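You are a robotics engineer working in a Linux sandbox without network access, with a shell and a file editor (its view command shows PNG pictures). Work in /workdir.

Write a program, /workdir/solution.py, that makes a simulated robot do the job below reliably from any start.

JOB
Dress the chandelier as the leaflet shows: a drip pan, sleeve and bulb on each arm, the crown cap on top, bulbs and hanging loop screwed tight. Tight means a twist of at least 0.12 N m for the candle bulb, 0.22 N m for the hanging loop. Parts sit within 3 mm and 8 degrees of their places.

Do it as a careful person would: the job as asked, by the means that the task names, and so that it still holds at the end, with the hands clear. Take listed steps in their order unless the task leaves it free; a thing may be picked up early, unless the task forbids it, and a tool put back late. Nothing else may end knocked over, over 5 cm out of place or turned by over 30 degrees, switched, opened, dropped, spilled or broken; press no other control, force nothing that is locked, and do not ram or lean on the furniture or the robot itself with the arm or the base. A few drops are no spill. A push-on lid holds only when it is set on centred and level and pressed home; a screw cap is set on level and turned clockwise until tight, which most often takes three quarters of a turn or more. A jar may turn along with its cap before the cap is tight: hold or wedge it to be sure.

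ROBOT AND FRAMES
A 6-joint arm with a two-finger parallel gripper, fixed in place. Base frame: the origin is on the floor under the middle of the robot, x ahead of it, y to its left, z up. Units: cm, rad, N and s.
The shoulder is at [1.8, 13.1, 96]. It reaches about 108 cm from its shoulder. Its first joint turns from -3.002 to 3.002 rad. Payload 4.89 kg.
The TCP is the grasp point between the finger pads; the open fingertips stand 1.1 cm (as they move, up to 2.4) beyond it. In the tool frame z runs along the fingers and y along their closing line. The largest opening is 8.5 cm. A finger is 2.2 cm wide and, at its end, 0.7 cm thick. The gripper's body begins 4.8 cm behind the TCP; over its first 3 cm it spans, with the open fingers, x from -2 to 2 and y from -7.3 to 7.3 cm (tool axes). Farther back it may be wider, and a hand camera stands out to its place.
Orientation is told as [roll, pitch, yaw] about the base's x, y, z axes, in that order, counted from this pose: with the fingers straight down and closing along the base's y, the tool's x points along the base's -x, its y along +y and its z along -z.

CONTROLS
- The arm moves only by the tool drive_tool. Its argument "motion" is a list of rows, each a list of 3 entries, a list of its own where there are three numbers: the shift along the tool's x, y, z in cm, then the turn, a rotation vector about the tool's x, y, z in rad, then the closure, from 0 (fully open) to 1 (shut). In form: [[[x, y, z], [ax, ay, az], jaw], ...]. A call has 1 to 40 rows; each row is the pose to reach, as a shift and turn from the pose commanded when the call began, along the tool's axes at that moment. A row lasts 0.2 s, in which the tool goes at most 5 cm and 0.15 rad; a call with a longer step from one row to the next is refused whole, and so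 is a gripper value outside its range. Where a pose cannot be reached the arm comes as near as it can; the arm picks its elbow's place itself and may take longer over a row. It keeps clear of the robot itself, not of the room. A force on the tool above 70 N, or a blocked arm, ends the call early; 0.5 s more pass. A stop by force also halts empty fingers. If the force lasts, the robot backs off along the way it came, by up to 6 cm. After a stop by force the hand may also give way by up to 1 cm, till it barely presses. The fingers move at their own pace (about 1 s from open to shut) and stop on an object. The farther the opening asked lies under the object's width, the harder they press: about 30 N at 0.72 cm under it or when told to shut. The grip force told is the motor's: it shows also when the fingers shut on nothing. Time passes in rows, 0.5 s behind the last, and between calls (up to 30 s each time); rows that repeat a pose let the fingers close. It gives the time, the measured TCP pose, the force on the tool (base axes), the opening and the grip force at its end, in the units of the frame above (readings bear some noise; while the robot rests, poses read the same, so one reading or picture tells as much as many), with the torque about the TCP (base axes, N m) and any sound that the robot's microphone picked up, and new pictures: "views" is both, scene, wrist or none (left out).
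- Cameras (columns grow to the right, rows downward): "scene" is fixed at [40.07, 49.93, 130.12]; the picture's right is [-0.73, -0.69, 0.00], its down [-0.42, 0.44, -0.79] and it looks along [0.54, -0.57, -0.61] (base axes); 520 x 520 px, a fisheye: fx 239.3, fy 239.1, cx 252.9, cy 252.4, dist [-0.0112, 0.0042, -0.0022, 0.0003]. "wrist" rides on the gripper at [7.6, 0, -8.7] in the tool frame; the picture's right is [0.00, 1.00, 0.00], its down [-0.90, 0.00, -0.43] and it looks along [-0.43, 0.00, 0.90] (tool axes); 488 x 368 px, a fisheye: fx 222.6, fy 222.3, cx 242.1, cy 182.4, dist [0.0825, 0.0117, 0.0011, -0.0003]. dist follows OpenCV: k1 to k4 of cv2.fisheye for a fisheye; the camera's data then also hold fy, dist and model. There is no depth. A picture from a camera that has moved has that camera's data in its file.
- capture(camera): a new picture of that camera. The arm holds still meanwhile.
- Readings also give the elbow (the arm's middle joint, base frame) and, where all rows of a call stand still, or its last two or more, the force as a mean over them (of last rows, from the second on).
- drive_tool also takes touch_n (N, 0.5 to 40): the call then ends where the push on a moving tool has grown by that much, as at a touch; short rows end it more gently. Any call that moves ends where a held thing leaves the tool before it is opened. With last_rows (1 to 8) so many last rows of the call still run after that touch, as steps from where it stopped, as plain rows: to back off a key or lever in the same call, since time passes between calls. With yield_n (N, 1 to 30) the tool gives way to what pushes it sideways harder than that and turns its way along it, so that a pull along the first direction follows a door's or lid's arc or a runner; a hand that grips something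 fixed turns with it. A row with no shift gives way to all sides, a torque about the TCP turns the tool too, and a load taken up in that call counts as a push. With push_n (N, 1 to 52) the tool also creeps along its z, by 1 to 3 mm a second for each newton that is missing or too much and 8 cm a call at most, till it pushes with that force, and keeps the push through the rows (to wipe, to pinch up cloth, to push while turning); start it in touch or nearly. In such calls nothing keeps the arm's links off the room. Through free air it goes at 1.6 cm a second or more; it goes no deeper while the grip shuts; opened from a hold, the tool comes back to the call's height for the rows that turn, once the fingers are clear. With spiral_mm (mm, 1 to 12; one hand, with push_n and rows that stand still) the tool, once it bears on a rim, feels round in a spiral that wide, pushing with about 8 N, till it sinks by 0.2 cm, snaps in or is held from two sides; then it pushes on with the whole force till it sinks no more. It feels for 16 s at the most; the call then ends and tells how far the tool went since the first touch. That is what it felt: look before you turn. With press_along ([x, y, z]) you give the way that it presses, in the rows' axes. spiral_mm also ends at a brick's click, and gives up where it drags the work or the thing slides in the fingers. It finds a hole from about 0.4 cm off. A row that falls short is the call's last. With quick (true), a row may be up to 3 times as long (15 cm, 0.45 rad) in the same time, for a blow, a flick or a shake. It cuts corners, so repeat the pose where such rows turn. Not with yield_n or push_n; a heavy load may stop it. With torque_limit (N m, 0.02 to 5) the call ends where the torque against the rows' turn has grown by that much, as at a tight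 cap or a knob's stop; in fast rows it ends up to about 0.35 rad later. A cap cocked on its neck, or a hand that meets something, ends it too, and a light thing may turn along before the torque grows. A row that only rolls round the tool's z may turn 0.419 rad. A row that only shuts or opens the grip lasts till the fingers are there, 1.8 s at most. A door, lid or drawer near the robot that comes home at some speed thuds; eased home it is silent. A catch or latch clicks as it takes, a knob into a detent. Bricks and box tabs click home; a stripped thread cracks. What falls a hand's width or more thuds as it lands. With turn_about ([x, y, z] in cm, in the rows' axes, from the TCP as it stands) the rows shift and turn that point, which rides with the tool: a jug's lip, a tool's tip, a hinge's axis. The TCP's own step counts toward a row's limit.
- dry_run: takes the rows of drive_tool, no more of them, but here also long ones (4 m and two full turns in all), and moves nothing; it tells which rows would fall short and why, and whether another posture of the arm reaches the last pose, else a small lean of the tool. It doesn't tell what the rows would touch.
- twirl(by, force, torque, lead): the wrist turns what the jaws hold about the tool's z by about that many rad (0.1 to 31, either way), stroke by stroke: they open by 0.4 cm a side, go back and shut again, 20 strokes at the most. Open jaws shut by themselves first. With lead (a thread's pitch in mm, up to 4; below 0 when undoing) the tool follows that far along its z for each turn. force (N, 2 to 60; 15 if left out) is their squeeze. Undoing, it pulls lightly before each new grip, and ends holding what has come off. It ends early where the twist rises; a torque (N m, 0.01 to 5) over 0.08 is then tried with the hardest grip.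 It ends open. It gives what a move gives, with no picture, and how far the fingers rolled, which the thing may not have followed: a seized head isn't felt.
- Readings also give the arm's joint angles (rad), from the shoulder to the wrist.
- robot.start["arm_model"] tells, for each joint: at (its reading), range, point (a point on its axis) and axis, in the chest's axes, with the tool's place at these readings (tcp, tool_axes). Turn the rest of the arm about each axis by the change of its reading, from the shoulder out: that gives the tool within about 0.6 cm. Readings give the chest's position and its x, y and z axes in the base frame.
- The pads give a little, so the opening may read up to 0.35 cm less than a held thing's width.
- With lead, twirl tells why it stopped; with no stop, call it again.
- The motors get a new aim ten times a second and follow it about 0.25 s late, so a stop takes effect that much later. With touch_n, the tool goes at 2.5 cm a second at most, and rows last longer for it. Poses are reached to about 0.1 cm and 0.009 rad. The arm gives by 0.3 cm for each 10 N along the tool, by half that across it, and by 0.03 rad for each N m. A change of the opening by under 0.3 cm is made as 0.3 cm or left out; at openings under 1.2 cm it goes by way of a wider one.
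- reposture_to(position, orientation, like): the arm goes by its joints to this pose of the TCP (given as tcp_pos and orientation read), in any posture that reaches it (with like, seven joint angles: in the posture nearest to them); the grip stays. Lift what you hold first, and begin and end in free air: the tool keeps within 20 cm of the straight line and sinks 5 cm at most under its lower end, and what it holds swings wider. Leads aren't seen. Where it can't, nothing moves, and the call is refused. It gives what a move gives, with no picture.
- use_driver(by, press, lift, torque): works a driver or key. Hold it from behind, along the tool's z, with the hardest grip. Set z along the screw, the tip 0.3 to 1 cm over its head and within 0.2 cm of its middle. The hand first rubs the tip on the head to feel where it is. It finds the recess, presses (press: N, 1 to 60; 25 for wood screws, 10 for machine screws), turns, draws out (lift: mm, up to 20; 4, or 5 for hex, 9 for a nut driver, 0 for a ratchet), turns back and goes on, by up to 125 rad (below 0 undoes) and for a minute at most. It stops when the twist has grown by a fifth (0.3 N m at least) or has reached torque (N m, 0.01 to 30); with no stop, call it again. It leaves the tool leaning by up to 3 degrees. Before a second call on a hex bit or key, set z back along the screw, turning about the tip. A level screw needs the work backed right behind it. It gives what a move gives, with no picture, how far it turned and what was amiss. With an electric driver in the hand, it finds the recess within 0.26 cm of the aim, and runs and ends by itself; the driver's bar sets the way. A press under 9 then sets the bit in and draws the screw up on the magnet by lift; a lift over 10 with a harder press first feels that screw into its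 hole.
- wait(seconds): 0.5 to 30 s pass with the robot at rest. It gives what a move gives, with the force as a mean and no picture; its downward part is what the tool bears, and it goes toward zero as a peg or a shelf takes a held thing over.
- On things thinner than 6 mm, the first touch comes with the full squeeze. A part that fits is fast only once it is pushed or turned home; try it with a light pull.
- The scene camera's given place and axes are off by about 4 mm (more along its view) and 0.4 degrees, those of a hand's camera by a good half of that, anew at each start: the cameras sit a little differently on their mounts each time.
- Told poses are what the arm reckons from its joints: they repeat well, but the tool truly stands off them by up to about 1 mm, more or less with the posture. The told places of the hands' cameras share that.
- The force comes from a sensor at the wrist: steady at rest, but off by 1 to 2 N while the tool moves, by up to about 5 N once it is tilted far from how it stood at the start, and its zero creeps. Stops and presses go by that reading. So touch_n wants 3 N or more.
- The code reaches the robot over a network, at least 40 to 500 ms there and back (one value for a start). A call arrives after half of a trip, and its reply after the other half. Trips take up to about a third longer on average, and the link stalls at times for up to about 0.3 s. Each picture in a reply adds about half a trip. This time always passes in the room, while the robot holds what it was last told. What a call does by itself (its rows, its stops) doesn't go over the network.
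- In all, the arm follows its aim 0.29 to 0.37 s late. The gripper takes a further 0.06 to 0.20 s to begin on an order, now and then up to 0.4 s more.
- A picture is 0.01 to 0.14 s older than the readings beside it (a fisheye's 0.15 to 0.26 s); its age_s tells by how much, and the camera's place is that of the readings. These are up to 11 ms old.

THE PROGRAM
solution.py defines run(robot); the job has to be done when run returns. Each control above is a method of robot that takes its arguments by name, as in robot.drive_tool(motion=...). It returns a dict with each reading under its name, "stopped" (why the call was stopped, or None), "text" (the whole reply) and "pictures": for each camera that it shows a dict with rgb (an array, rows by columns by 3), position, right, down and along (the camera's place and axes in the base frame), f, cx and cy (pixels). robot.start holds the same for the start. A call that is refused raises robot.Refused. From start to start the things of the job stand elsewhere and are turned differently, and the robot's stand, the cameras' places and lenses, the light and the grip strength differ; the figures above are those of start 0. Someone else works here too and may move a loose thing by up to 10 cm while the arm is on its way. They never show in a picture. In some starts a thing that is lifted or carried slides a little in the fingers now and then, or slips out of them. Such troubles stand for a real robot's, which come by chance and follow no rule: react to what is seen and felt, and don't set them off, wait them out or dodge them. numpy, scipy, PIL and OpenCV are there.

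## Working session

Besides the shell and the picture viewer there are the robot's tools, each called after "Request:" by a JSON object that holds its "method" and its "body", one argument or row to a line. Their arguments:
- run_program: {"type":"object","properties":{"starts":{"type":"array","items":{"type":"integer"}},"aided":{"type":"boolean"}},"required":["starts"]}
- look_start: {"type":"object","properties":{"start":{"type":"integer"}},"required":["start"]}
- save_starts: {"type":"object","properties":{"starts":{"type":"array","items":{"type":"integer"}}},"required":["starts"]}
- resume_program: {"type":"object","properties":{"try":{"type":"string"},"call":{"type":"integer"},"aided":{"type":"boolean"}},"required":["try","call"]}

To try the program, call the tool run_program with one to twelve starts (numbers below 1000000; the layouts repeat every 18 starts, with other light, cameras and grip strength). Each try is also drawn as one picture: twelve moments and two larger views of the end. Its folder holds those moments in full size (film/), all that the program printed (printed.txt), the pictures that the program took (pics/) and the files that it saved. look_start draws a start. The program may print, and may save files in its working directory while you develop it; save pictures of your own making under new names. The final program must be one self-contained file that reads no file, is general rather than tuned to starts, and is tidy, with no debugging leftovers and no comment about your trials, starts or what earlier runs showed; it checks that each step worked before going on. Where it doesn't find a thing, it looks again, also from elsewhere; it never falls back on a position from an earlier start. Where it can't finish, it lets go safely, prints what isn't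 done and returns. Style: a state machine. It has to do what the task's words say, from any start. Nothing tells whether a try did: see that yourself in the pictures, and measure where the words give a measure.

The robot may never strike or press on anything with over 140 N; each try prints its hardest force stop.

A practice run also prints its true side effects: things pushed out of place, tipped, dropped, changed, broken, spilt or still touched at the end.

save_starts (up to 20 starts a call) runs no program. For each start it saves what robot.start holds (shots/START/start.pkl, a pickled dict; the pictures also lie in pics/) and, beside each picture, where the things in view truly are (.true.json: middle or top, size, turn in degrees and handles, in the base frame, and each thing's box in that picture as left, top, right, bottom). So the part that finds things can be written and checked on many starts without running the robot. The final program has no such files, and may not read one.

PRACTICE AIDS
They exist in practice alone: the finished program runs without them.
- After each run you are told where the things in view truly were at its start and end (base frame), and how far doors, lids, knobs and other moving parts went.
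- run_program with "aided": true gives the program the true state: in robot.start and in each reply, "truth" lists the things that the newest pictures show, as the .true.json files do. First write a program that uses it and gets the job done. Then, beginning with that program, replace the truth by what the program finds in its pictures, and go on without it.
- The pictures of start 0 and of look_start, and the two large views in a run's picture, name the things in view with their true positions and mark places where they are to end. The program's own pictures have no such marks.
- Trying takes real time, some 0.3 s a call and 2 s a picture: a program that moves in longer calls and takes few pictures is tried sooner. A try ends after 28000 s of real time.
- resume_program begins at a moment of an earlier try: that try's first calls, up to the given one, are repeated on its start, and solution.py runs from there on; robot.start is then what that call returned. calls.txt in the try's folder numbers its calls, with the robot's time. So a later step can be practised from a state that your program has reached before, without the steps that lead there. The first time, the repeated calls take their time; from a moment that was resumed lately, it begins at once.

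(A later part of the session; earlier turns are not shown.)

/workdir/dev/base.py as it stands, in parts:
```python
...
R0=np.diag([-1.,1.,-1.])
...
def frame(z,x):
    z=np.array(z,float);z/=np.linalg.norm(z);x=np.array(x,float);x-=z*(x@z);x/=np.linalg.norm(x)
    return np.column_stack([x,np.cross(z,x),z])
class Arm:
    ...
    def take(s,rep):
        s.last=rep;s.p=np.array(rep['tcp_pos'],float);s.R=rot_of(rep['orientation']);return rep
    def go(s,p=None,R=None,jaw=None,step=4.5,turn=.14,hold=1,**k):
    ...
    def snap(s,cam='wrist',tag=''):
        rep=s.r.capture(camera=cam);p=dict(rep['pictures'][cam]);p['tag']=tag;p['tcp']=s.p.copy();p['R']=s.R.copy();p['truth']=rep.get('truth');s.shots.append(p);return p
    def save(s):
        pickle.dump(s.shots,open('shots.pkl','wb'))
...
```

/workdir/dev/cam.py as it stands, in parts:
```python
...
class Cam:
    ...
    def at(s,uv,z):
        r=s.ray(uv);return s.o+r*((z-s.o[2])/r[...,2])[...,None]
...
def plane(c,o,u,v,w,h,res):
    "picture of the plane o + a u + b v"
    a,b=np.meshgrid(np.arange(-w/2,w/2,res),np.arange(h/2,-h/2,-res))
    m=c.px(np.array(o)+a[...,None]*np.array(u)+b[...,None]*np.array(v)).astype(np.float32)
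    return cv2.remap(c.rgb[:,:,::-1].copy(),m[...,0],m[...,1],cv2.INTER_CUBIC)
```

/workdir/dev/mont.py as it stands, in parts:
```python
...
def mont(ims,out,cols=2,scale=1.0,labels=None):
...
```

View /workdir/dev/m.png

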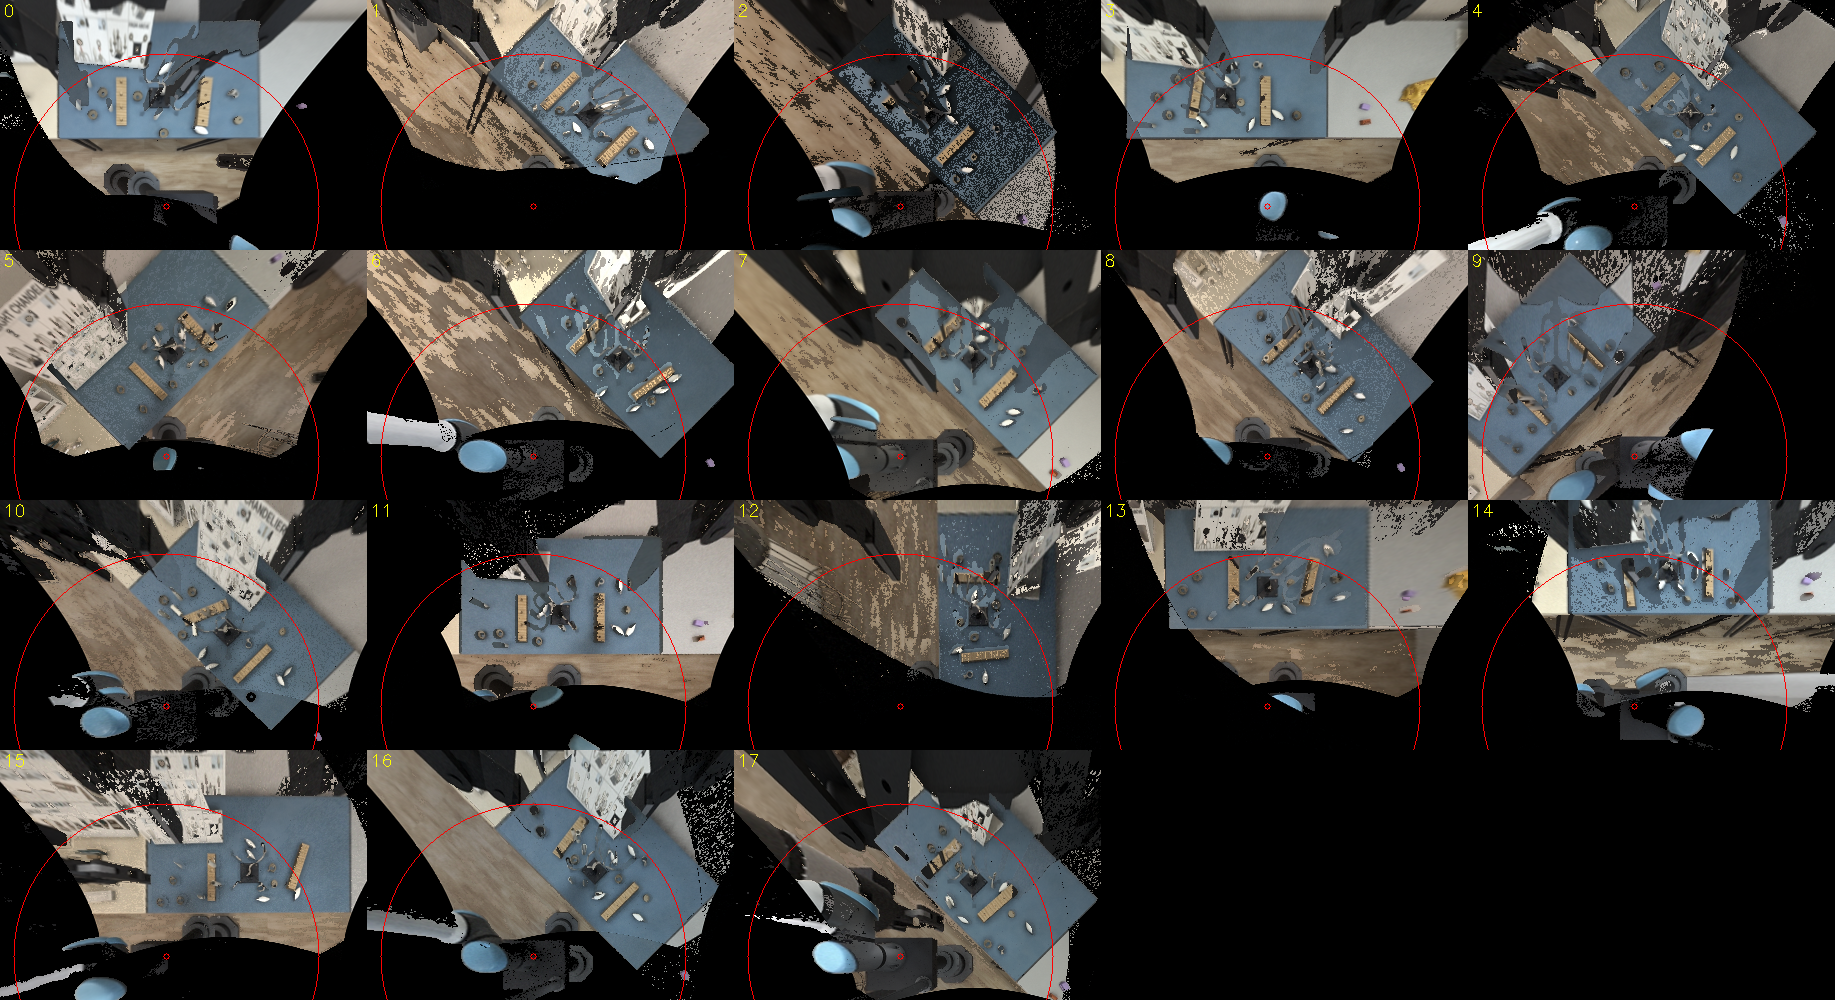

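```bash
cd /workdir; cat > dev/t.py <<'E'
import sys;sys.path.insert(0,'dev')
from cam import *;import pickle;from mont import mont
S=[Cam(p) for p in pickle.load(open('runs/004_start11/shots.pkl','rb'))]
for k,o in [(8,(77.6,-50.2)),(10,(77.6,-50.2)),(4,(77.6,-50.2)),(12,(52.2,-48.9))]:
    im=plane(S[k],(o[0],o[1],75.75),(1,0,0),(0,1,0),12,12,.05)
    m=((im[...,2]>150)&(im[...,0]>140)).astype(np.uint8)
    n,l=cv2.connectedComponents(m);y,x=np.nonzero(l==l[120,120]);P=np.c_[(x-120)*.05,(120-y)*.05]
    w,v=np.linalg.eigh(np.cov(P.T));print(k,P.mean(0),np.degrees(np.arctan2(v[1,1],v[0,1])))
for k in (18,19):
    g=cv2.GaussianBlur(S[k].rgb[...,0],(0,0),1);n,l,st,ce=cv2.connectedComponentsWithStats((g<95).astype(np.uint8))
    for s,c in zip(st,ce):
        if 60<s[4]<500: print(k,s[2:],S[k].at(c,76.6).round(2),np.linalg.norm(S[k].at(c+[s[2]/2,0],76.6)-S[k].at(c-[s[2]/2,0],76.6)))
E
python3 dev/t.py
cat >> dev/base.py <<'E'
def tool(az,tilt=0.):
    "camera on the side opposite az; fingers tilted toward az"
    u=np.array([math.cos(az),math.sin(az),0]);z=np.array([0,0,-1.])*math.cos(tilt)+u*math.sin(tilt)
    return frame(z,-u*math.cos(tilt)-np.array([0,0,1.])*math.sin(tilt))
def show(tag,r):
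    print(tag,r['clock'],r['tcp_pos'],'o',r['orientation'],'F',r['contact_force'],'T',r['torque'],'w',r['gripper_width'],r['gripper_force'],r['stopped'],{k:v for k,v in r.items() if k not in ('clock','tcp_pos','orientation','contact_force','torque','gripper_width','gripper_force','stopped','text','pictures','truth','joint angles','elbow','chest position','chest axes') and 'joints allow' not in k})
def jaw(w): return 1-w/8.5
def tr(r,name,near,d=8):
    for t in r.get('truth') or []:
        if name in t['name'] and np.hypot(t['centre'][0]-near[0],t['centre'][1]-near[1])<d: print('   truth',t['name'],t['centre'],t['yaw'],t['tilt'],{k:v for k,v in t.items() if k not in('name','centre','yaw','tilt','size','box','foot_top_z')})
E
```

```text
8 [ 0.62551867 -0.35511082] -169.71077151627009
10 [0.56603408 0.02880842] -165.91729275792028
4 [ 0.73974837 -0.55727452] -170.87441934527982
12 [-0.36634957 -0.42415652] 52.01275381126628
18 [ 20  20 320] [ 48.03 -38.71  76.6 ] 1.281706290041946
18 [ 19  18 277] [ 55.32 -38.71  76.6 ] 1.3337238018234823
18 [ 16  14 159] [ 62.61 -38.71  76.6 ] 1.3321336928835652
18 [ 32  56 119] [ 68.59 -69.92  76.6 ] 7.98718482404912
18 [11  7 66] [ 69.9  -38.68  76.6 ] 1.1110082412323476
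18 [ 39  10 206] [75.75 -8.72 76.6 ] 10.922454711634145
18 [ 17  26 306] [91.85  7.16 76.6 ] 8.931220248117333
19 [ 19  16 224] [ 48.02 -38.75  76.6 ] 1.3391328316188398
19 [ 40  29 339] [ 53.79 -19.79  76.6 ] 6.000029733256952
19 [ 18  19 258] [ 55.32 -38.72  76.6 ] 1.215992098415004
19 [ 14  19 113] [ 55.68 -26.88  76.6 ] 1.4459436307360094
19 [ 19  18 265] [ 62.64 -38.72  76.6 ] 1.366390334658836
19 [ 8 10 66] [ 63.69 -53.76  76.6 ] 0.8934374016199429
19 [14  8 64] [ 64.38 -27.12  76.6 ] 1.508732289473624
19 [18 39 84] [ 76.46 -69.8   76.6 ] 4.759946702087688
19 [ 15  12 150] [ 69.91 -38.7   76.6 ] 1.2407819642046447
```

```bash
cd /workdir; cat > dev/e1.py <<'E'
def run(robot):
    A=Arm(robot);Z=np.array([0,0,1.]);S=np.array([51.72,-25.02,0])
    def down(z,R=None,xy=None,tn=4,step=.5):
        xy=A.p if xy is None else xy
        return A.go((xy[0],xy[1],z),R,step=step,touch_n=tn,hold=0)
    A.go((49.3,31.5,110),R0);A.go((49.3,31.5,80),R0,jaw=jaw(7));r=A.go((49.3,31.5,76.3),R0);show('at pan',r);A.snap(tag='at pan')
    r=A.go(jaw=jaw(5.1),hold=3);show('grip',r);A.snap(tag='grip')
    r=A.go((49.3,31.5,106),R0);show('lift',r);A.snap(tag='lift')
    A.go(S+106*Z,R0);r=A.go(S+93.2*Z,R0);show('over',r);A.snap(tag='over');tr(A.shots[-1],'pan',S)
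    r=down(90,R0,S);show('down',r)
    r=down(84,R0,S);show('down',r);A.snap(tag='down');tr(A.shots[-1],'pan',S)
    r=A.go(jaw=jaw(7),hold=3);show('open',r);A.go(S+96*Z,R0);A.snap(tag='left');tr(A.shots[-1],'pan',S)
    A.go(S+108*Z,R0);A.go((66.5,29,108),R0);A.go((66.5,29,86),R0,jaw=jaw(4.5));r=A.go((66.5,29,81),R0);A.snap(tag='at sl')
    r=A.go(jaw=jaw(2.1),hold=3);show('grip',r)
    r=A.go((66.5,29,110),R0);show('lift',r);A.snap(tag='lift')
    A.go(S+110*Z,R0);r=A.go(S+97.8*Z,R0);show('over',r);A.snap(tag='over');tr(A.shots[-1],'sleeve',S)
    r=down(95,R0,S);show('down',r)
    r=down(89,R0,S);show('down',r);A.snap(tag='down');tr(A.shots[-1],'sleeve',S)
    r=A.go(jaw=jaw(4.5),hold=3);show('open',r);A.go(S+96*Z,R0);A.snap(tag='left');tr(A.shots[-1],'sleeve',S)
    A.go(S+105*Z,R0)
    az=math.radians(52);a=-np.array([math.cos(az),math.sin(az),0]);g=np.array([52.2,-48.9,75.75])+.3*a
    R=tool(az,math.pi/4);p=g-1.25*R[:,2]
    A.go(p+22*Z,R,jaw=jaw(5));A.go(p+4*Z,R);r=A.go(p,R,step=1);show('at bulb',r);A.snap(tag='at bulb')
    r=A.go(jaw=jaw(3.0),hold=3);show('grip',r);A.snap(tag='grip')
    r=A.go(p+25*Z,R);show('lift',r);A.snap(tag='lift');tr(A.shots[-1],'bulb',A.p)
    # upright: the camera has to end above the fingers
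    R2=tool(math.radians(180),-math.pi/4);R2=tool(math.radians(-150),-math.pi/4)
    print(robot.dry_run(motion=[[[0,0,0],[0,0,0],1]])['text'])
    r=A.go(None,tool(az,0));show('turn',r)
    r=A.go(None,tool(math.radians(100),-math.pi/4));show('turn',r);A.snap(tag='turned');tr(A.shots[-1],'bulb',A.p)
    R=tool(math.radians(100),-math.pi/4)
    def at(zb): return S+(zb+5.15)*Z-1.25*R[:,2]
    A.go(at(95),R);r=A.go(at(90.6),R);show('over',r);A.snap(tag='over');tr(A.shots[-1],'bulb',S)
    r=A.go(at(88),R,step=.2,touch_n=4,hold=0);show('down',r);A.snap(tag='down');tr(A.shots[-1],'bulb',S)
    r=A.go(jaw=jaw(5),hold=3);show('open',r);A.snap(tag='open');tr(A.shots[-1],'bulb',S)
    A.go(A.p-6*R[:,2],R);A.snap(tag='left');tr(A.shots[-1],'bulb',S)
    A.go(S+104*Z,R0);A.snap(tag='above');tr(A.shots[-1],'bulb',S)
    A.save()
E
cat dev/base.py dev/e1.py > solution.py
```

```text
(no output)
```

Request:
{"method": "run_program", "body": {
  "starts": [11],
  "aided": true
}}

```text
start 11: the program ran to its end; ended at 88 s after 58 calls; force stops 0; side effects: none; picture: runs/006_start11/film.png
truly, at the start (base frame, cm): drip pan middle [45.4, -2.1, 74.8], turned 32.0 degrees; candle sleeve middle [43.1, 17.0, 77.5], turned -74.0 degrees; drip pan middle [49.3, 31.5, 74.8], turned 3.0 degrees; candle sleeve middle [60.1, -2.2, 77.5], turned 21.0 degrees; drip pan middle [50.1, 20.9, 74.8], turned 80.0 degrees; candle sleeve middle [52.9, -17.6, 77.5], turned 10.0 degrees; drip pan middle [80.4, -22.0, 74.8], turned 155.0 degrees; candle sleeve middle [66.5, 29.0, 77.5], turned 140.0 degrees; crown cap middle [64.2, -54.7, 74.7], turned 27.0 degrees; candle bulb middle [52.1, -56.7, 75.7], turned -126.0 degrees; candle bulb middle [77.6, -50.2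, 75.7], turned 101.0 degrees; candle bulb middle [64.2, -6.0, 75.7], turned 60.0 degrees; candle bulb middle [52.2, -48.9, 75.7], turned -146.0 degrees; hanging loop middle [80.9, -39.0, 75.0], turned 45.0 degrees
truly, at the end (base frame, cm): drip pan middle [45.4, -2.1, 74.8], turned 32.0 degrees; candle sleeve middle [43.1, 17.0, 77.5], turned -74.0 degrees; drip pan middle [51.6, -24.9, 83.6], turned 4.0 degrees; candle sleeve middle [60.1, -2.2, 77.5], turned 21.0 degrees; drip pan middle [50.1, 20.9, 74.8], turned 80.0 degrees; candle sleeve middle [52.9, -17.6, 77.5], turned 10.0 degrees; drip pan middle [80.4, -22.0, 74.8], turned 155.0 degrees; candle sleeve middle [51.6, -24.9, 86.7], turned 141.0 degrees; crown cap middle [64.2, -54.7, 74.7], turned 27.0 degrees; candle bulb middle [52.1, -56.7, 75.7], turned -126.0 degrees; candle bulb middle [77.6, -50.2, 75.7], turned 101.0 degrees; candle bulb middle [64.2, -6.0, 75.7], turned 60.0 degrees; candle bulb middle [51.6, -24.9, 94.4], turned 100.0 degrees; hanging loop middle [80.9, -39.0, 75.0], turned 45.0 degrees; bulb block middle [59.0, -38.5, 75.3], turned -90.0 degrees; peg board middle [59.0, 7.5, 75.3], turned -90.0 degrees
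17.6 stopped in row 8: the force on the tool changed by as much as was asked; the commanded pose now lies on the row's line, as far along as the tool got {'stopped in row 8': "the force on the tool changed by as much as was asked; the commanded pose now lies on the row's line, as far along as the tool got"}
   truth candle sleeve [52.9, -17.6, 77.5] 10.0 0 {}
   truth candle sleeve [51.7, -24.9, 91.0] 141.0 3 {}
open 53.8 [51.73, -24.99, 94.48] o [0.002, 0.002, -0.007] F [-0.1, 0.0, -0.2] T [-0.01, -0.02, 0.0] w 4.49 0.2 None {'mean force': [-0.17, -0.06, 0.21]}
   truth candle sleeve [52.9, -17.6, 77.5] 10.0 0 {}
   truth candle sleeve [51.6, -24.9, 86.7] 141.0 0 {}
at bulb 63.8 [51.52, -49.84, 76.65] o [-0.004, -0.791, 0.911] F [-0.6, -1.2, -1.7] T [0.35, -0.15, 0.05] w 4.95 0.2 None {}
grip 66.1 [51.52, -49.84, 76.66] o [-0.004, -0.791, 0.911] F [-0.4, -1.0, -1.9] T [0.34, -0.14, 0.05] w 3.48 16.3 None {'mean force': [-0.45, -1.2, -1.82]}
lift 68.6 [51.45, -49.78, 101.64] o [0.006, -0.785, 0.902] F [-0.9, -1.1, -2.8] T [0.38, -0.2, 0.02] w 3.48 15.8 None {}
   truth candle bulb [52.1, -56.7, 75.7] -126.0 90 {}
   truth candle bulb [52.1, -48.9, 100.7] 15.0 90 {}
every row is in reach
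turn 71.2 [51.47, -49.78, 101.6] o [-0.002, 0.005, 0.908] F [0.2, 0.1, 0.2] T [-0.02, 0.03, -0.02] w 3.48 15.4 None {}
turn 74.0 [51.48, -49.75, 101.65] o [-0.002, 0.782, 1.742] F [-0.9, 2.2, -0.9] T [-0.34, -0.1, 0.05] w 3.48 15.4 None {}
   truth candle bulb [52.1, -56.7, 75.7] -126.0 90 {}
   truth candle bulb [51.6, -50.6, 100.5] 100.0 1 {}
over 77.8 [51.61, -24.18, 96.64] o [-0.002, 0.785, 1.745] F [-0.9, 2.2, -0.8] T [-0.3, -0.09, 0.09] w 3.48 16.0 None {}
   truth candle bulb [51.8, -25.0, 95.5] 100.0 1 {}
down 79.9 [51.62, -24.18, 96.02] o [0.0, 0.784, 1.745] F [-0.6, 2.4, -1.5] T [-0.4, -0.07, 0.01] w 3.48 15.9 stopped in row 6: the force on the tool changed by as much as was asked; the commanded pose now lies on the row's line, as far along as the tool got {'stopped in row 6': "the force on the tool changed by as much as was asked; the commanded pose now lies on the row's line, as far along as the tool got"}
   truth candle bulb [51.7, -25.0, 94.8] 100.0 1 {}
open 82.2 [51.61, -24.19, 96.01] o [-0.002, 0.785, 1.745] F [-0.7, 2.4, -0.7] T [-0.35, -0.07, 0.02] w 5.04 0.0 None {'mean force': [-0.69, 2.38, -0.79]}
   truth candle bulb [51.6, -24.9, 94.4] 100.0 0 {}
   truth candle bulb [51.6, -24.9, 94.4] 100.0 0 {}
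   truth candle bulb [51.6, -24.9, 94.4] 100.0 0 {}
```

```bash
cd /workdir; d=$(ls -d runs/* | tail -1); cat $d/printed.txt | cut -c1-260
```

```text
at pan 7.8 [49.25, 31.47, 76.3] o [0.0, -0.002, 0.001] F [0.0, -0.2, 0.7] T [0.0, 0.0, 0.01] w 7.04 0.0 None {}
grip 10.3 [49.26, 31.47, 76.32] o [0.005, 0.005, 0.002] F [0.2, -0.2, 0.8] T [0.01, 0.02, 0.01] w 5.57 15.6 None {'mean force': [0.07, -0.13, 0.7]}
lift 12.9 [49.29, 31.66, 106.03] o [-0.005, 0.0, -0.007] F [-0.2, 0.0, -0.5] T [-0.02, -0.03, -0.02] w 5.57 15.9 None {}
over 18.5 [51.65, -24.95, 93.18] o [0.001, 0.001, 0.002] F [-0.2, -0.3, 0.4] T [0.02, -0.03, 0.03] w 5.57 16.0 None {}
   truth drip pan [51.7, -24.9, 91.7] 3.0 0 {}
down 20.6 [51.67, -24.99, 91.46] o [0.001, 0.003, 0.002] F [-0.3, -0.1, -0.1] T [0.02, 0.0, -0.01] w 5.57 15.2 stopped in row 6: the force on the tool changed by as much as was asked; the commanded pose now lies on the row's line, as far along as the tool got 
down 24.1 [51.73, -25.02, 85.52] o [0.0, 0.001, 0.002] F [-0.3, 0.2, 0.9] T [0.05, -0.07, -0.02] w 5.57 16.4 stopped in row 14: the force on the tool changed by as much as was asked; the commanded pose now lies on the row's line, as far along as the tool got {
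   truth drip pan [51.7, -25.0, 84.0] 3.0 6 {}
open 26.4 [51.73, -25.02, 85.52] o [0.001, 0.003, 0.002] F [0.2, 0.1, 0.4] T [0.0, 0.02, -0.01] w 7.0 0.0 None {'mean force': [-0.09, 0.08, 0.58]}
   truth drip pan [51.6, -24.9, 83.6] 4.0 0 {}
grip 39.6 [66.47, 28.97, 81.05] o [0.003, 0.002, 0.0] F [0.5, -0.2, 0.9] T [0.02, 0.06, 0.0] w 2.49 17.8 None {'mean force': [0.1, -0.07, 0.93]}
lift 42.1 [66.54, 29.09, 110.0] o [-0.004, 0.002, 0.0] F [-0.1, -0.3, -0.3] T [0.01, -0.03, -0.03] w 2.49 17.9 None {}
over 47.6 [51.68, -24.98, 97.83] o [0.002, 0.0, 0.002] F [0.1, -0.2, 0.6] T [0.02, 0.02, 0.0] w 2.49 17.8 None {}
   truth candle sleeve [52.9, -17.6, 77.5] 10.0 0 {}
   truth candle sleeve [51.7, -24.9, 94.4] 140.0 0 {}
down 49.2 [51.73, -25.03, 97.26] o [0.004, 0.002, 0.002] F [0.1, -0.2, 0.6] T [0.03, 0.04, -0.02] w 2.49 17.5 stopped in row 3: the force on the tool changed by as much as was asked; the commanded pose now lies on the row's line, as far along as the tool got {
down 51.5 [51.73, -24.99, 94.47] o [0.002, 0.002, 0.002] F [-0.7, 0.2, 0.2] T [-0.01, -0.01, 0.0] w 2.49 17.6 stopped in row 8: the force on the tool changed by as much as was asked; the commanded pose now lies on the row's line, as far along as the tool got {
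   truth candle sleeve [52.9, -17.6, 77.5] 10.0 0 {}
   truth candle sleeve [51.7, -24.9, 91.0] 141.0 3 {}
open 53.8 [51.73, -24.99, 94.48] o [0.002, 0.002, -0.007] F [-0.1, 0.0, -0.2] T [-0.01, -0.02, 0.0] w 4.49 0.2 None {'mean force': [-0.17, -0.06, 0.21]}
   truth candle sleeve [52.9, -17.6, 77.5] 10.0 0 {}
   truth candle sleeve [51.6, -24.9, 86.7] 141.0 0 {}
at bulb 63.8 [51.52, -49.84, 76.65] o [-0.004, -0.791, 0.911] F [-0.6, -1.2, -1.7] T [0.35, -0.15, 0.05] w 4.95 0.2 None {}
grip 66.1 [51.52, -49.84, 76.66] o [-0.004, -0.791, 0.911] F [-0.4, -1.0, -1.9] T [0.34, -0.14, 0.05] w 3.48 16.3 None {'mean force': [-0.45, -1.2, -1.82]}
lift 68.6 [51.45, -49.78, 101.64] o [0.006, -0.785, 0.902] F [-0.9, -1.1, -2.8] T [0.38, -0.2, 0.02] w 3.48 15.8 None {}
   truth candle bulb [52.1, -56.7, 75.7] -126.0 90 {}
   truth candle bulb [52.1, -48.9, 100.7] 15.0 90 {}
every row is in reach
turn 71.2 [51.47, -49.78, 101.6] o [-0.002, 0.005, 0.908] F [0.2, 0.1, 0.2] T [-0.02, 0.03, -0.02] w 3.48 15.4 None {}
turn 74.0 [51.48, -49.75, 101.65] o [-0.002, 0.782, 1.742] F [-0.9, 2.2, -0.9] T [-0.34, -0.1, 0.05] w 3.48 15.4 None {}
   truth candle bulb [52.1, -56.7, 75.7] -126.0 90 {}
   truth candle bulb [51.6, -50.6, 100.5] 100.0 1 {}
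over 77.8 [51.61, -24.18, 96.64] o [-0.002, 0.785, 1.745] F [-0.9, 2.2, -0.8] T [-0.3, -0.09, 0.09] w 3.48 16.0 None {}
   truth candle bulb [51.8, -25.0, 95.5] 100.0 1 {}
down 79.9 [51.62, -24.18, 96.02] o [0.0, 0.784, 1.745] F [-0.6, 2.4, -1.5] T [-0.4, -0.07, 0.01] w 3.48 15.9 stopped in row 6: the force on the tool changed by as much as was asked; the commanded pose now lies on the row's line, as far along as the tool got {'
   truth candle bulb [51.7, -25.0, 94.8] 100.0 1 {}
open 82.2 [51.61, -24.19, 96.01] o [-0.002, 0.785, 1.745] F [-0.7, 2.4, -0.7] T [-0.35, -0.07, 0.02] w 5.04 0.0 None {'mean force': [-0.69, 2.38, -0.79]}
   truth candle bulb [51.6, -24.9, 94.4] 100.0 0 {}
   truth candle bulb [51.6, -24.9, 94.4] 100.0 0 {}
   truth candle bulb [51.6, -24.9, 94.4] 100.0 0 {}
```

```bash
cd /workdir; cat > dev/shots.py <<'E'
import sys,glob;sys.path.insert(0,'/workdir/dev')
import pickle;from mont import mont
d=sys.argv[1] if '/' in sys.argv[1] else sorted(glob.glob('/workdir/runs/*'))[-1]
S=pickle.load(open(d+'/shots.pkl','rb'))
ks=eval(sys.argv[2]) if len(sys.argv)>2 else range(len(S))
mont([S[k]['rgb'][::-1,::-1,::-1][20:270,110:380].copy() for k in ks if k<len(S)],'/workdir/dev/m.png',6,1.15,[f"{k} {S[k]['tag']}" for k in ks if k<len(S)])
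E
python3 dev/shots.py x
cat > dev/e1.py <<'E'
def run(robot):
    A=Arm(robot);Z=np.array([0,0,1.]);S=np.array([51.62,-24.92,0]);A.jaw=jaw(5)
    r=A.go(S+95.3*Z,R0);show('at',r);A.snap(tag='at')
    for k in range(8):
        r=A.take(robot.twirl(by=3.1,force=15,torque=.16,lead=2.5));show('twirl',r);A.snap(tag='tw');tr(A.shots[-1],'bulb',S)
        if k==0:print(r['text'])
    A.save()
E
cat dev/base.py dev/e1.py > solution.py
```

```text
(no output)
```

View /workdir/dev/m.png

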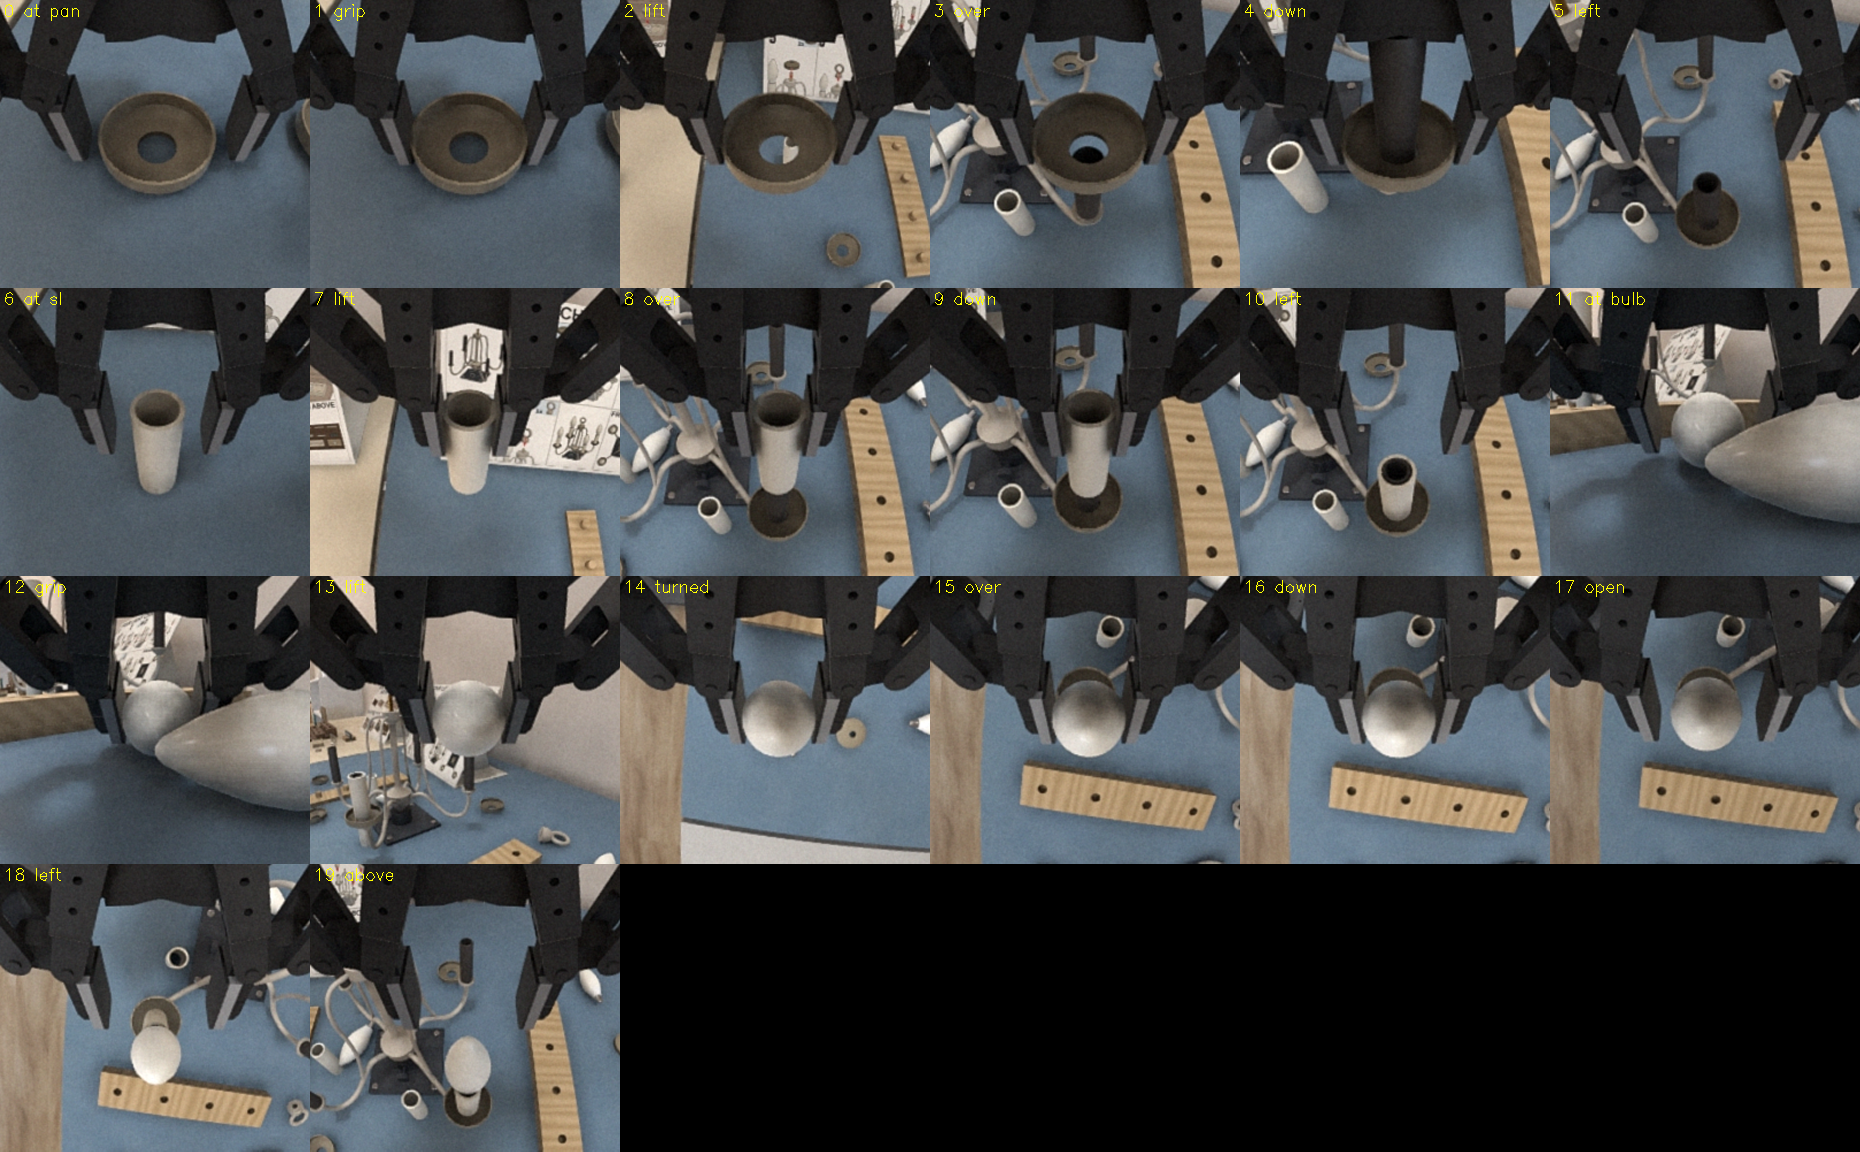

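Request:
{"method": "resume_program", "body": {
  "try": "006_start11",
  "call": 58,
  "aided": true
}}

```text
start 11: the program ran to its end; ended at 257 s after 18 calls; force stops 0; side effects: none; picture: runs/007_start11/film.png
truly, at the start (base frame, cm): drip pan middle [45.4, -2.1, 74.8], turned 32.0 degrees; candle sleeve middle [43.1, 17.0, 77.5], turned -74.0 degrees; drip pan middle [49.3, 31.5, 74.8], turned 3.0 degrees; candle sleeve middle [60.1, -2.2, 77.5], turned 21.0 degrees; drip pan middle [50.1, 20.9, 74.8], turned 80.0 degrees; candle sleeve middle [52.9, -17.6, 77.5], turned 10.0 degrees; drip pan middle [80.4, -22.0, 74.8], turned 155.0 degrees; candle sleeve middle [66.5, 29.0, 77.5], turned 140.0 degrees; crown cap middle [64.2, -54.7, 74.7], turned 27.0 degrees; candle bulb middle [52.1, -56.7, 75.7], turned -126.0 degrees; candle bulb middle [77.6, -50.2, 75.7], turned 101.0 degrees; candle bulb middle [64.2, -6.0, 75.7], turned 60.0 degrees; candle bulb middle [52.2, -48.9, 75.7], turned -146.0 degrees; hanging loop middle [80.9, -39.0, 75.0], turned 45.0 degrees
truly, at the end (base frame, cm): drip pan middle [45.4, -2.1, 74.8], turned 32.0 degrees; candle sleeve middle [43.1, 17.0, 77.5], turned -74.0 degrees; drip pan middle [51.6, -24.9, 83.6], turned 4.0 degrees; candle sleeve middle [60.1, -2.2, 77.5], turned 21.0 degrees; drip pan middle [50.1, 20.9, 74.8], turned 80.0 degrees; candle sleeve middle [52.9, -17.6, 77.5], turned 10.0 degrees; drip pan middle [80.4, -22.0, 74.8], turned 155.0 degrees; candle sleeve middle [51.6, -24.9, 86.7], turned 141.0 degrees; crown cap middle [64.2, -54.7, 74.7], turned 27.0 degrees; candle bulb middle [52.1, -56.7, 75.7], turned -126.0 degrees; candle bulb middle [77.6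, -50.2, 75.7], turned 101.0 degrees; candle bulb middle [64.2, -6.0, 75.7], turned 60.0 degrees; candle bulb middle [51.6, -24.9, 93.7], turned 106.0 degrees; hanging loop middle [80.9, -39.0, 75.0], turned 45.0 degrees; bulb block middle [59.0, -38.5, 75.3], turned -90.0 degrees; peg board middle [59.0, 7.5, 75.3], turned -90.0 degrees
3] w 5.04 0.0 None {}
twirl 99.3 [51.64, -24.91, 95.17] o [0.004, 0.002, -3.098] F [0.0, -0.1, 0.9] T [0.0, 0.01, -0.01] w 5.08 0.0 None {'mean force': [-0.01, -0.15, 0.66], 'fingers rolled': 3.107, 'strokes': 2}
   truth candle bulb [51.6, -24.9, 94.3] -77.0 0 {}
clock: 99.3
tcp_pos: [51.64, -24.91, 95.17]
orientation: [0.004, 0.002, -3.098]
contact_force: [0.0, -0.1, 0.9]
mean force: [-0.01, -0.15, 0.66]
torque: [0.0, 0.01, -0.01]
gripper_width: 5.08
gripper_force: 0.0
joint angles: [-0.759, 0.136, 0.0, 1.934, 2.073, 1.573, 2.339]
elbow: [10.59, -3.39, 138.1]
chest position: [-0.01, -0.0, 96.0]
chest axes: [[1.0, 0.0, 0.0], [0.0, 1.0, 0.0], [0.0, 0.0, 1.0]]
fingers rolled: 3.107
strokes: 2
twirl 125.7 [51.61, -24.9, 95.13] o [0.002, 0.003, -3.037] F [0.3, 0.4, 0.5] T [-0.07, 0.03, -0.01] w 5.08 0.0 None {'mean force': [0.13, 0.33, 0.67], 'fingers rolled': 3.107, 'strokes': 3}
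   truth candle bulb [51.6, -24.9, 94.2] 106.0 0 {}
twirl 151.9 [51.64, -24.91, 95.04] o [0.004, 0.002, -2.972] F [0.0, 0.4, 0.5] T [-0.08, 0.02, 0.0] w 5.08 0.0 None {'mean force': [0.01, 0.29, 0.53], 'fingers rolled': 3.107, 'strokes': 3}
   truth candle bulb [51.6, -24.9, 94.1] -72.0 0 {}
twirl 178.6 [51.62, -24.91, 94.97] o [0.004, -0.002, -2.909] F [0.3, 0.2, 0.4] T [-0.04, 0.03, 0.0] w 5.13 0.1 None {'mean force': [0.13, 0.1, 0.25], 'fingers rolled': 3.107, 'strokes': 3}
   truth candle bulb [51.6, -24.9, 93.9] 111.0 0 {}
twirl 204.5 [51.61, -24.92, 94.92] o [-0.006, -0.006, -2.847] F [-0.3, 0.3, 0.8] T [-0.05, -0.03, -0.02] w 5.13 0.0 None {'mean force': [-0.11, 0.19, 0.74], 'fingers rolled': 3.107, 'strokes': 3}
   truth candle bulb [51.6, -24.9, 93.8] -66.0 0 {}
twirl 229.9 [51.63, -24.94, 94.88] o [-0.009, 0.003, -2.787] F [-0.2, 0.2, 0.4] T [-0.05, -0.01, -0.02] w 5.13 0.1 None {'mean force': [-0.09, 0.19, 0.56], 'fingers rolled': 3.107, 'strokes': 3}
   truth candle bulb [51.6, -24.9, 93.7] 117.0 0 {}
twirl 243.5 [51.63, -24.93, 94.9] o [-0.007, 0.003, -2.909] F [-0.2, 0.0, 0.7] T [0.0, -0.02, -0.02] w 5.13 0.2 the twist at the wrist rose to the torque asked for {'mean force': [-0.03, 0.1, 0.61], 'fingers rolled': 0.0, 'strokes': 2}
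   truth candle bulb [51.6, -24.9, 93.7] 108.0 0 {}
twirl 256.5 [51.62, -24.94, 94.92] o [-0.007, 0.003, -2.934] F [-0.2, -0.2, 0.4] T [0.01, -0.02, -0.01] w 5.13 0.1 the twist at the wrist rose to the torque asked for {'mean force': [0.12, -0.22, 0.59], 'fingers rolled': 0.0, 'strokes': 2}
   truth candle bulb [51.6, -24.9, 93.7] 106.0 0 {}
```

```bash
cd /workdir; cat > dev/e1.py <<'E'
def run(robot):
    A=Arm(robot);Z=np.array([0,0,1.]);S=np.array([51.62,-24.92,0]);A.jaw=jaw(5)
    out=open('log.txt','w')
    def P(*a): print(*a,file=out,flush=True)
    def err(tag,p,R): P(tag,(A.p-p).round(2),(1000*Rot.from_matrix(A.R@R.T).as_rotvec()).round(0))
    for p,R in [(S+106*Z,R0),(S+106*Z+[10,-15,0],tool(1,.6)),(S+106*Z,tool(-1,.3))]:
        A.go(p,R);err('go',p,R)
        for k in range(2):
            A.take(robot.drive_tool(motion=[[[0,0,0],[0,0,0],A.jaw]]*2));err(' still',p,R)
        for k in range(3):
            A.go(p,R);err(' fix',p,R)
        for k in range(1,3):
            A.go(p-Z*k,R);err(' down',p-Z*k,R)
    tilt=.45
    def pose(psi,zc):
        R=tool(math.radians(-90)+psi,tilt);return S+(zc+.3)*Z-1.0*R[:,2],R
    def arc(a,b,z0,z1,n,**k):
        rows=[]
        for i in range(1,n+1):
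            p,R=pose(a+(b-a)*i/n,z0+(z1-z0)*i/n);p0,Ra=pose(a,z0)
            rows.append([list(Ra.T@(p-p0)),list(Rot.from_matrix(Ra.T@R).as_rotvec()),A.jaw])
        return A.take(robot.drive_tool(motion=rows+[rows[-1]],**k))
    def sh(tag,r): P(tag,r['clock'],r['tcp_pos'],'F',r['contact_force'],'T',r['torque'],r['gripper_width'],r['gripper_force'],(r['stopped'] or '')[:70],[(t['centre'],t['yaw'],t['tilt']) for t in r['truth'] if 'bulb' in t['name'] and t['centre'][2]>85])
    z=94.4
    p,R=pose(1.0,z);A.go(p-8*R[:,2],R);A.go(p,R);A.snap()
    for k in range(9):
        A.go(*pose(1.,z));sh('grip',A.go(jaw=jaw(3.0),hold=2))
        dz=.25*2/6.283
        sh(' turn',arc(1.,-1.,z,z-dz,16,torque_limit=.15));z-=dz
        A.go(jaw=jaw(4.6),hold=2);A.go(*pose(-1.,z));arc(-1.,1.,z,z,15)
    A.go(*pose(1.,z));sh('grip',A.go(jaw=jaw(2.6),hold=2))
    for k in range(26):
        sh(' step',arc(1-k*.06,1-k*.06-.06,z,z,1))
    A.snap();sh('end',A.go(jaw=jaw(4.6),hold=2))
    A.save()
E
cat dev/base.py dev/e1.py > solution.py
```

```text
(no output)
```

Request:
{"method": "resume_program", "body": {
  "try": "006_start11",
  "call": 58,
  "aided": true
}}

```text
start 11: the program ran to its end; ended at 296 s after 111 calls; force stops 0; side effects: none; picture: runs/008_start11/film.png
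truly, at the start (base frame, cm): drip pan middle [45.4, -2.1, 74.8], turned 32.0 degrees; candle sleeve middle [43.1, 17.0, 77.5], turned -74.0 degrees; drip pan middle [49.3, 31.5, 74.8], turned 3.0 degrees; candle sleeve middle [60.1, -2.2, 77.5], turned 21.0 degrees; drip pan middle [50.1, 20.9, 74.8], turned 80.0 degrees; candle sleeve middle [52.9, -17.6, 77.5], turned 10.0 degrees; drip pan middle [80.4, -22.0, 74.8], turned 155.0 degrees; candle sleeve middle [66.5, 29.0, 77.5], turned 140.0 degrees; crown cap middle [64.2, -54.7, 74.7], turned 27.0 degrees; candle bulb middle [52.1, -56.7, 75.7], turned -126.0 degrees; candle bulb middle [77.6, -50.2, 75.7], turned 101.0 degrees; candle bulb middle [64.2, -6.0, 75.7], turned 60.0 degrees; candle bulb middle [52.2, -48.9, 75.7], turned -146.0 degrees; hanging loop middle [80.9, -39.0, 75.0], turned 45.0 degrees
truly, at the end (base frame, cm): drip pan middle [45.4, -2.1, 74.8], turned 32.0 degrees; candle sleeve middle [43.1, 17.0, 77.5], turned -74.0 degrees; drip pan middle [51.6, -24.9, 83.6], turned 4.0 degrees; candle sleeve middle [60.1, -2.2, 77.5], turned 21.0 degrees; drip pan middle [50.1, 20.9, 74.8], turned 80.0 degrees; candle sleeve middle [52.9, -17.6, 77.5], turned 10.0 degrees; drip pan middle [80.4, -22.0, 74.8], turned 155.0 degrees; candle sleeve middle [51.6, -24.9, 86.7], turned 141.0 degrees; crown cap middle [64.2, -54.7, 74.7], turned 27.0 degrees; candle bulb middle [52.1, -56.7, 75.7], turned -126.0 degrees; candle bulb middle [77.6, -50.2, 75.7], turned 101.0 degrees; candle bulb middle [64.2, -6.0, 75.7], turned 60.0 degrees; candle bulb middle [51.6, -24.9, 93.7], turned 101.0 degrees; hanging loop middle [80.9, -39.0, 75.0], turned 45.0 degrees; bulb block middle [59.0, -38.5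, 75.3], turned -90.0 degrees; peg board middle [59.0, 7.5, 75.3], turned -90.0 degrees
```

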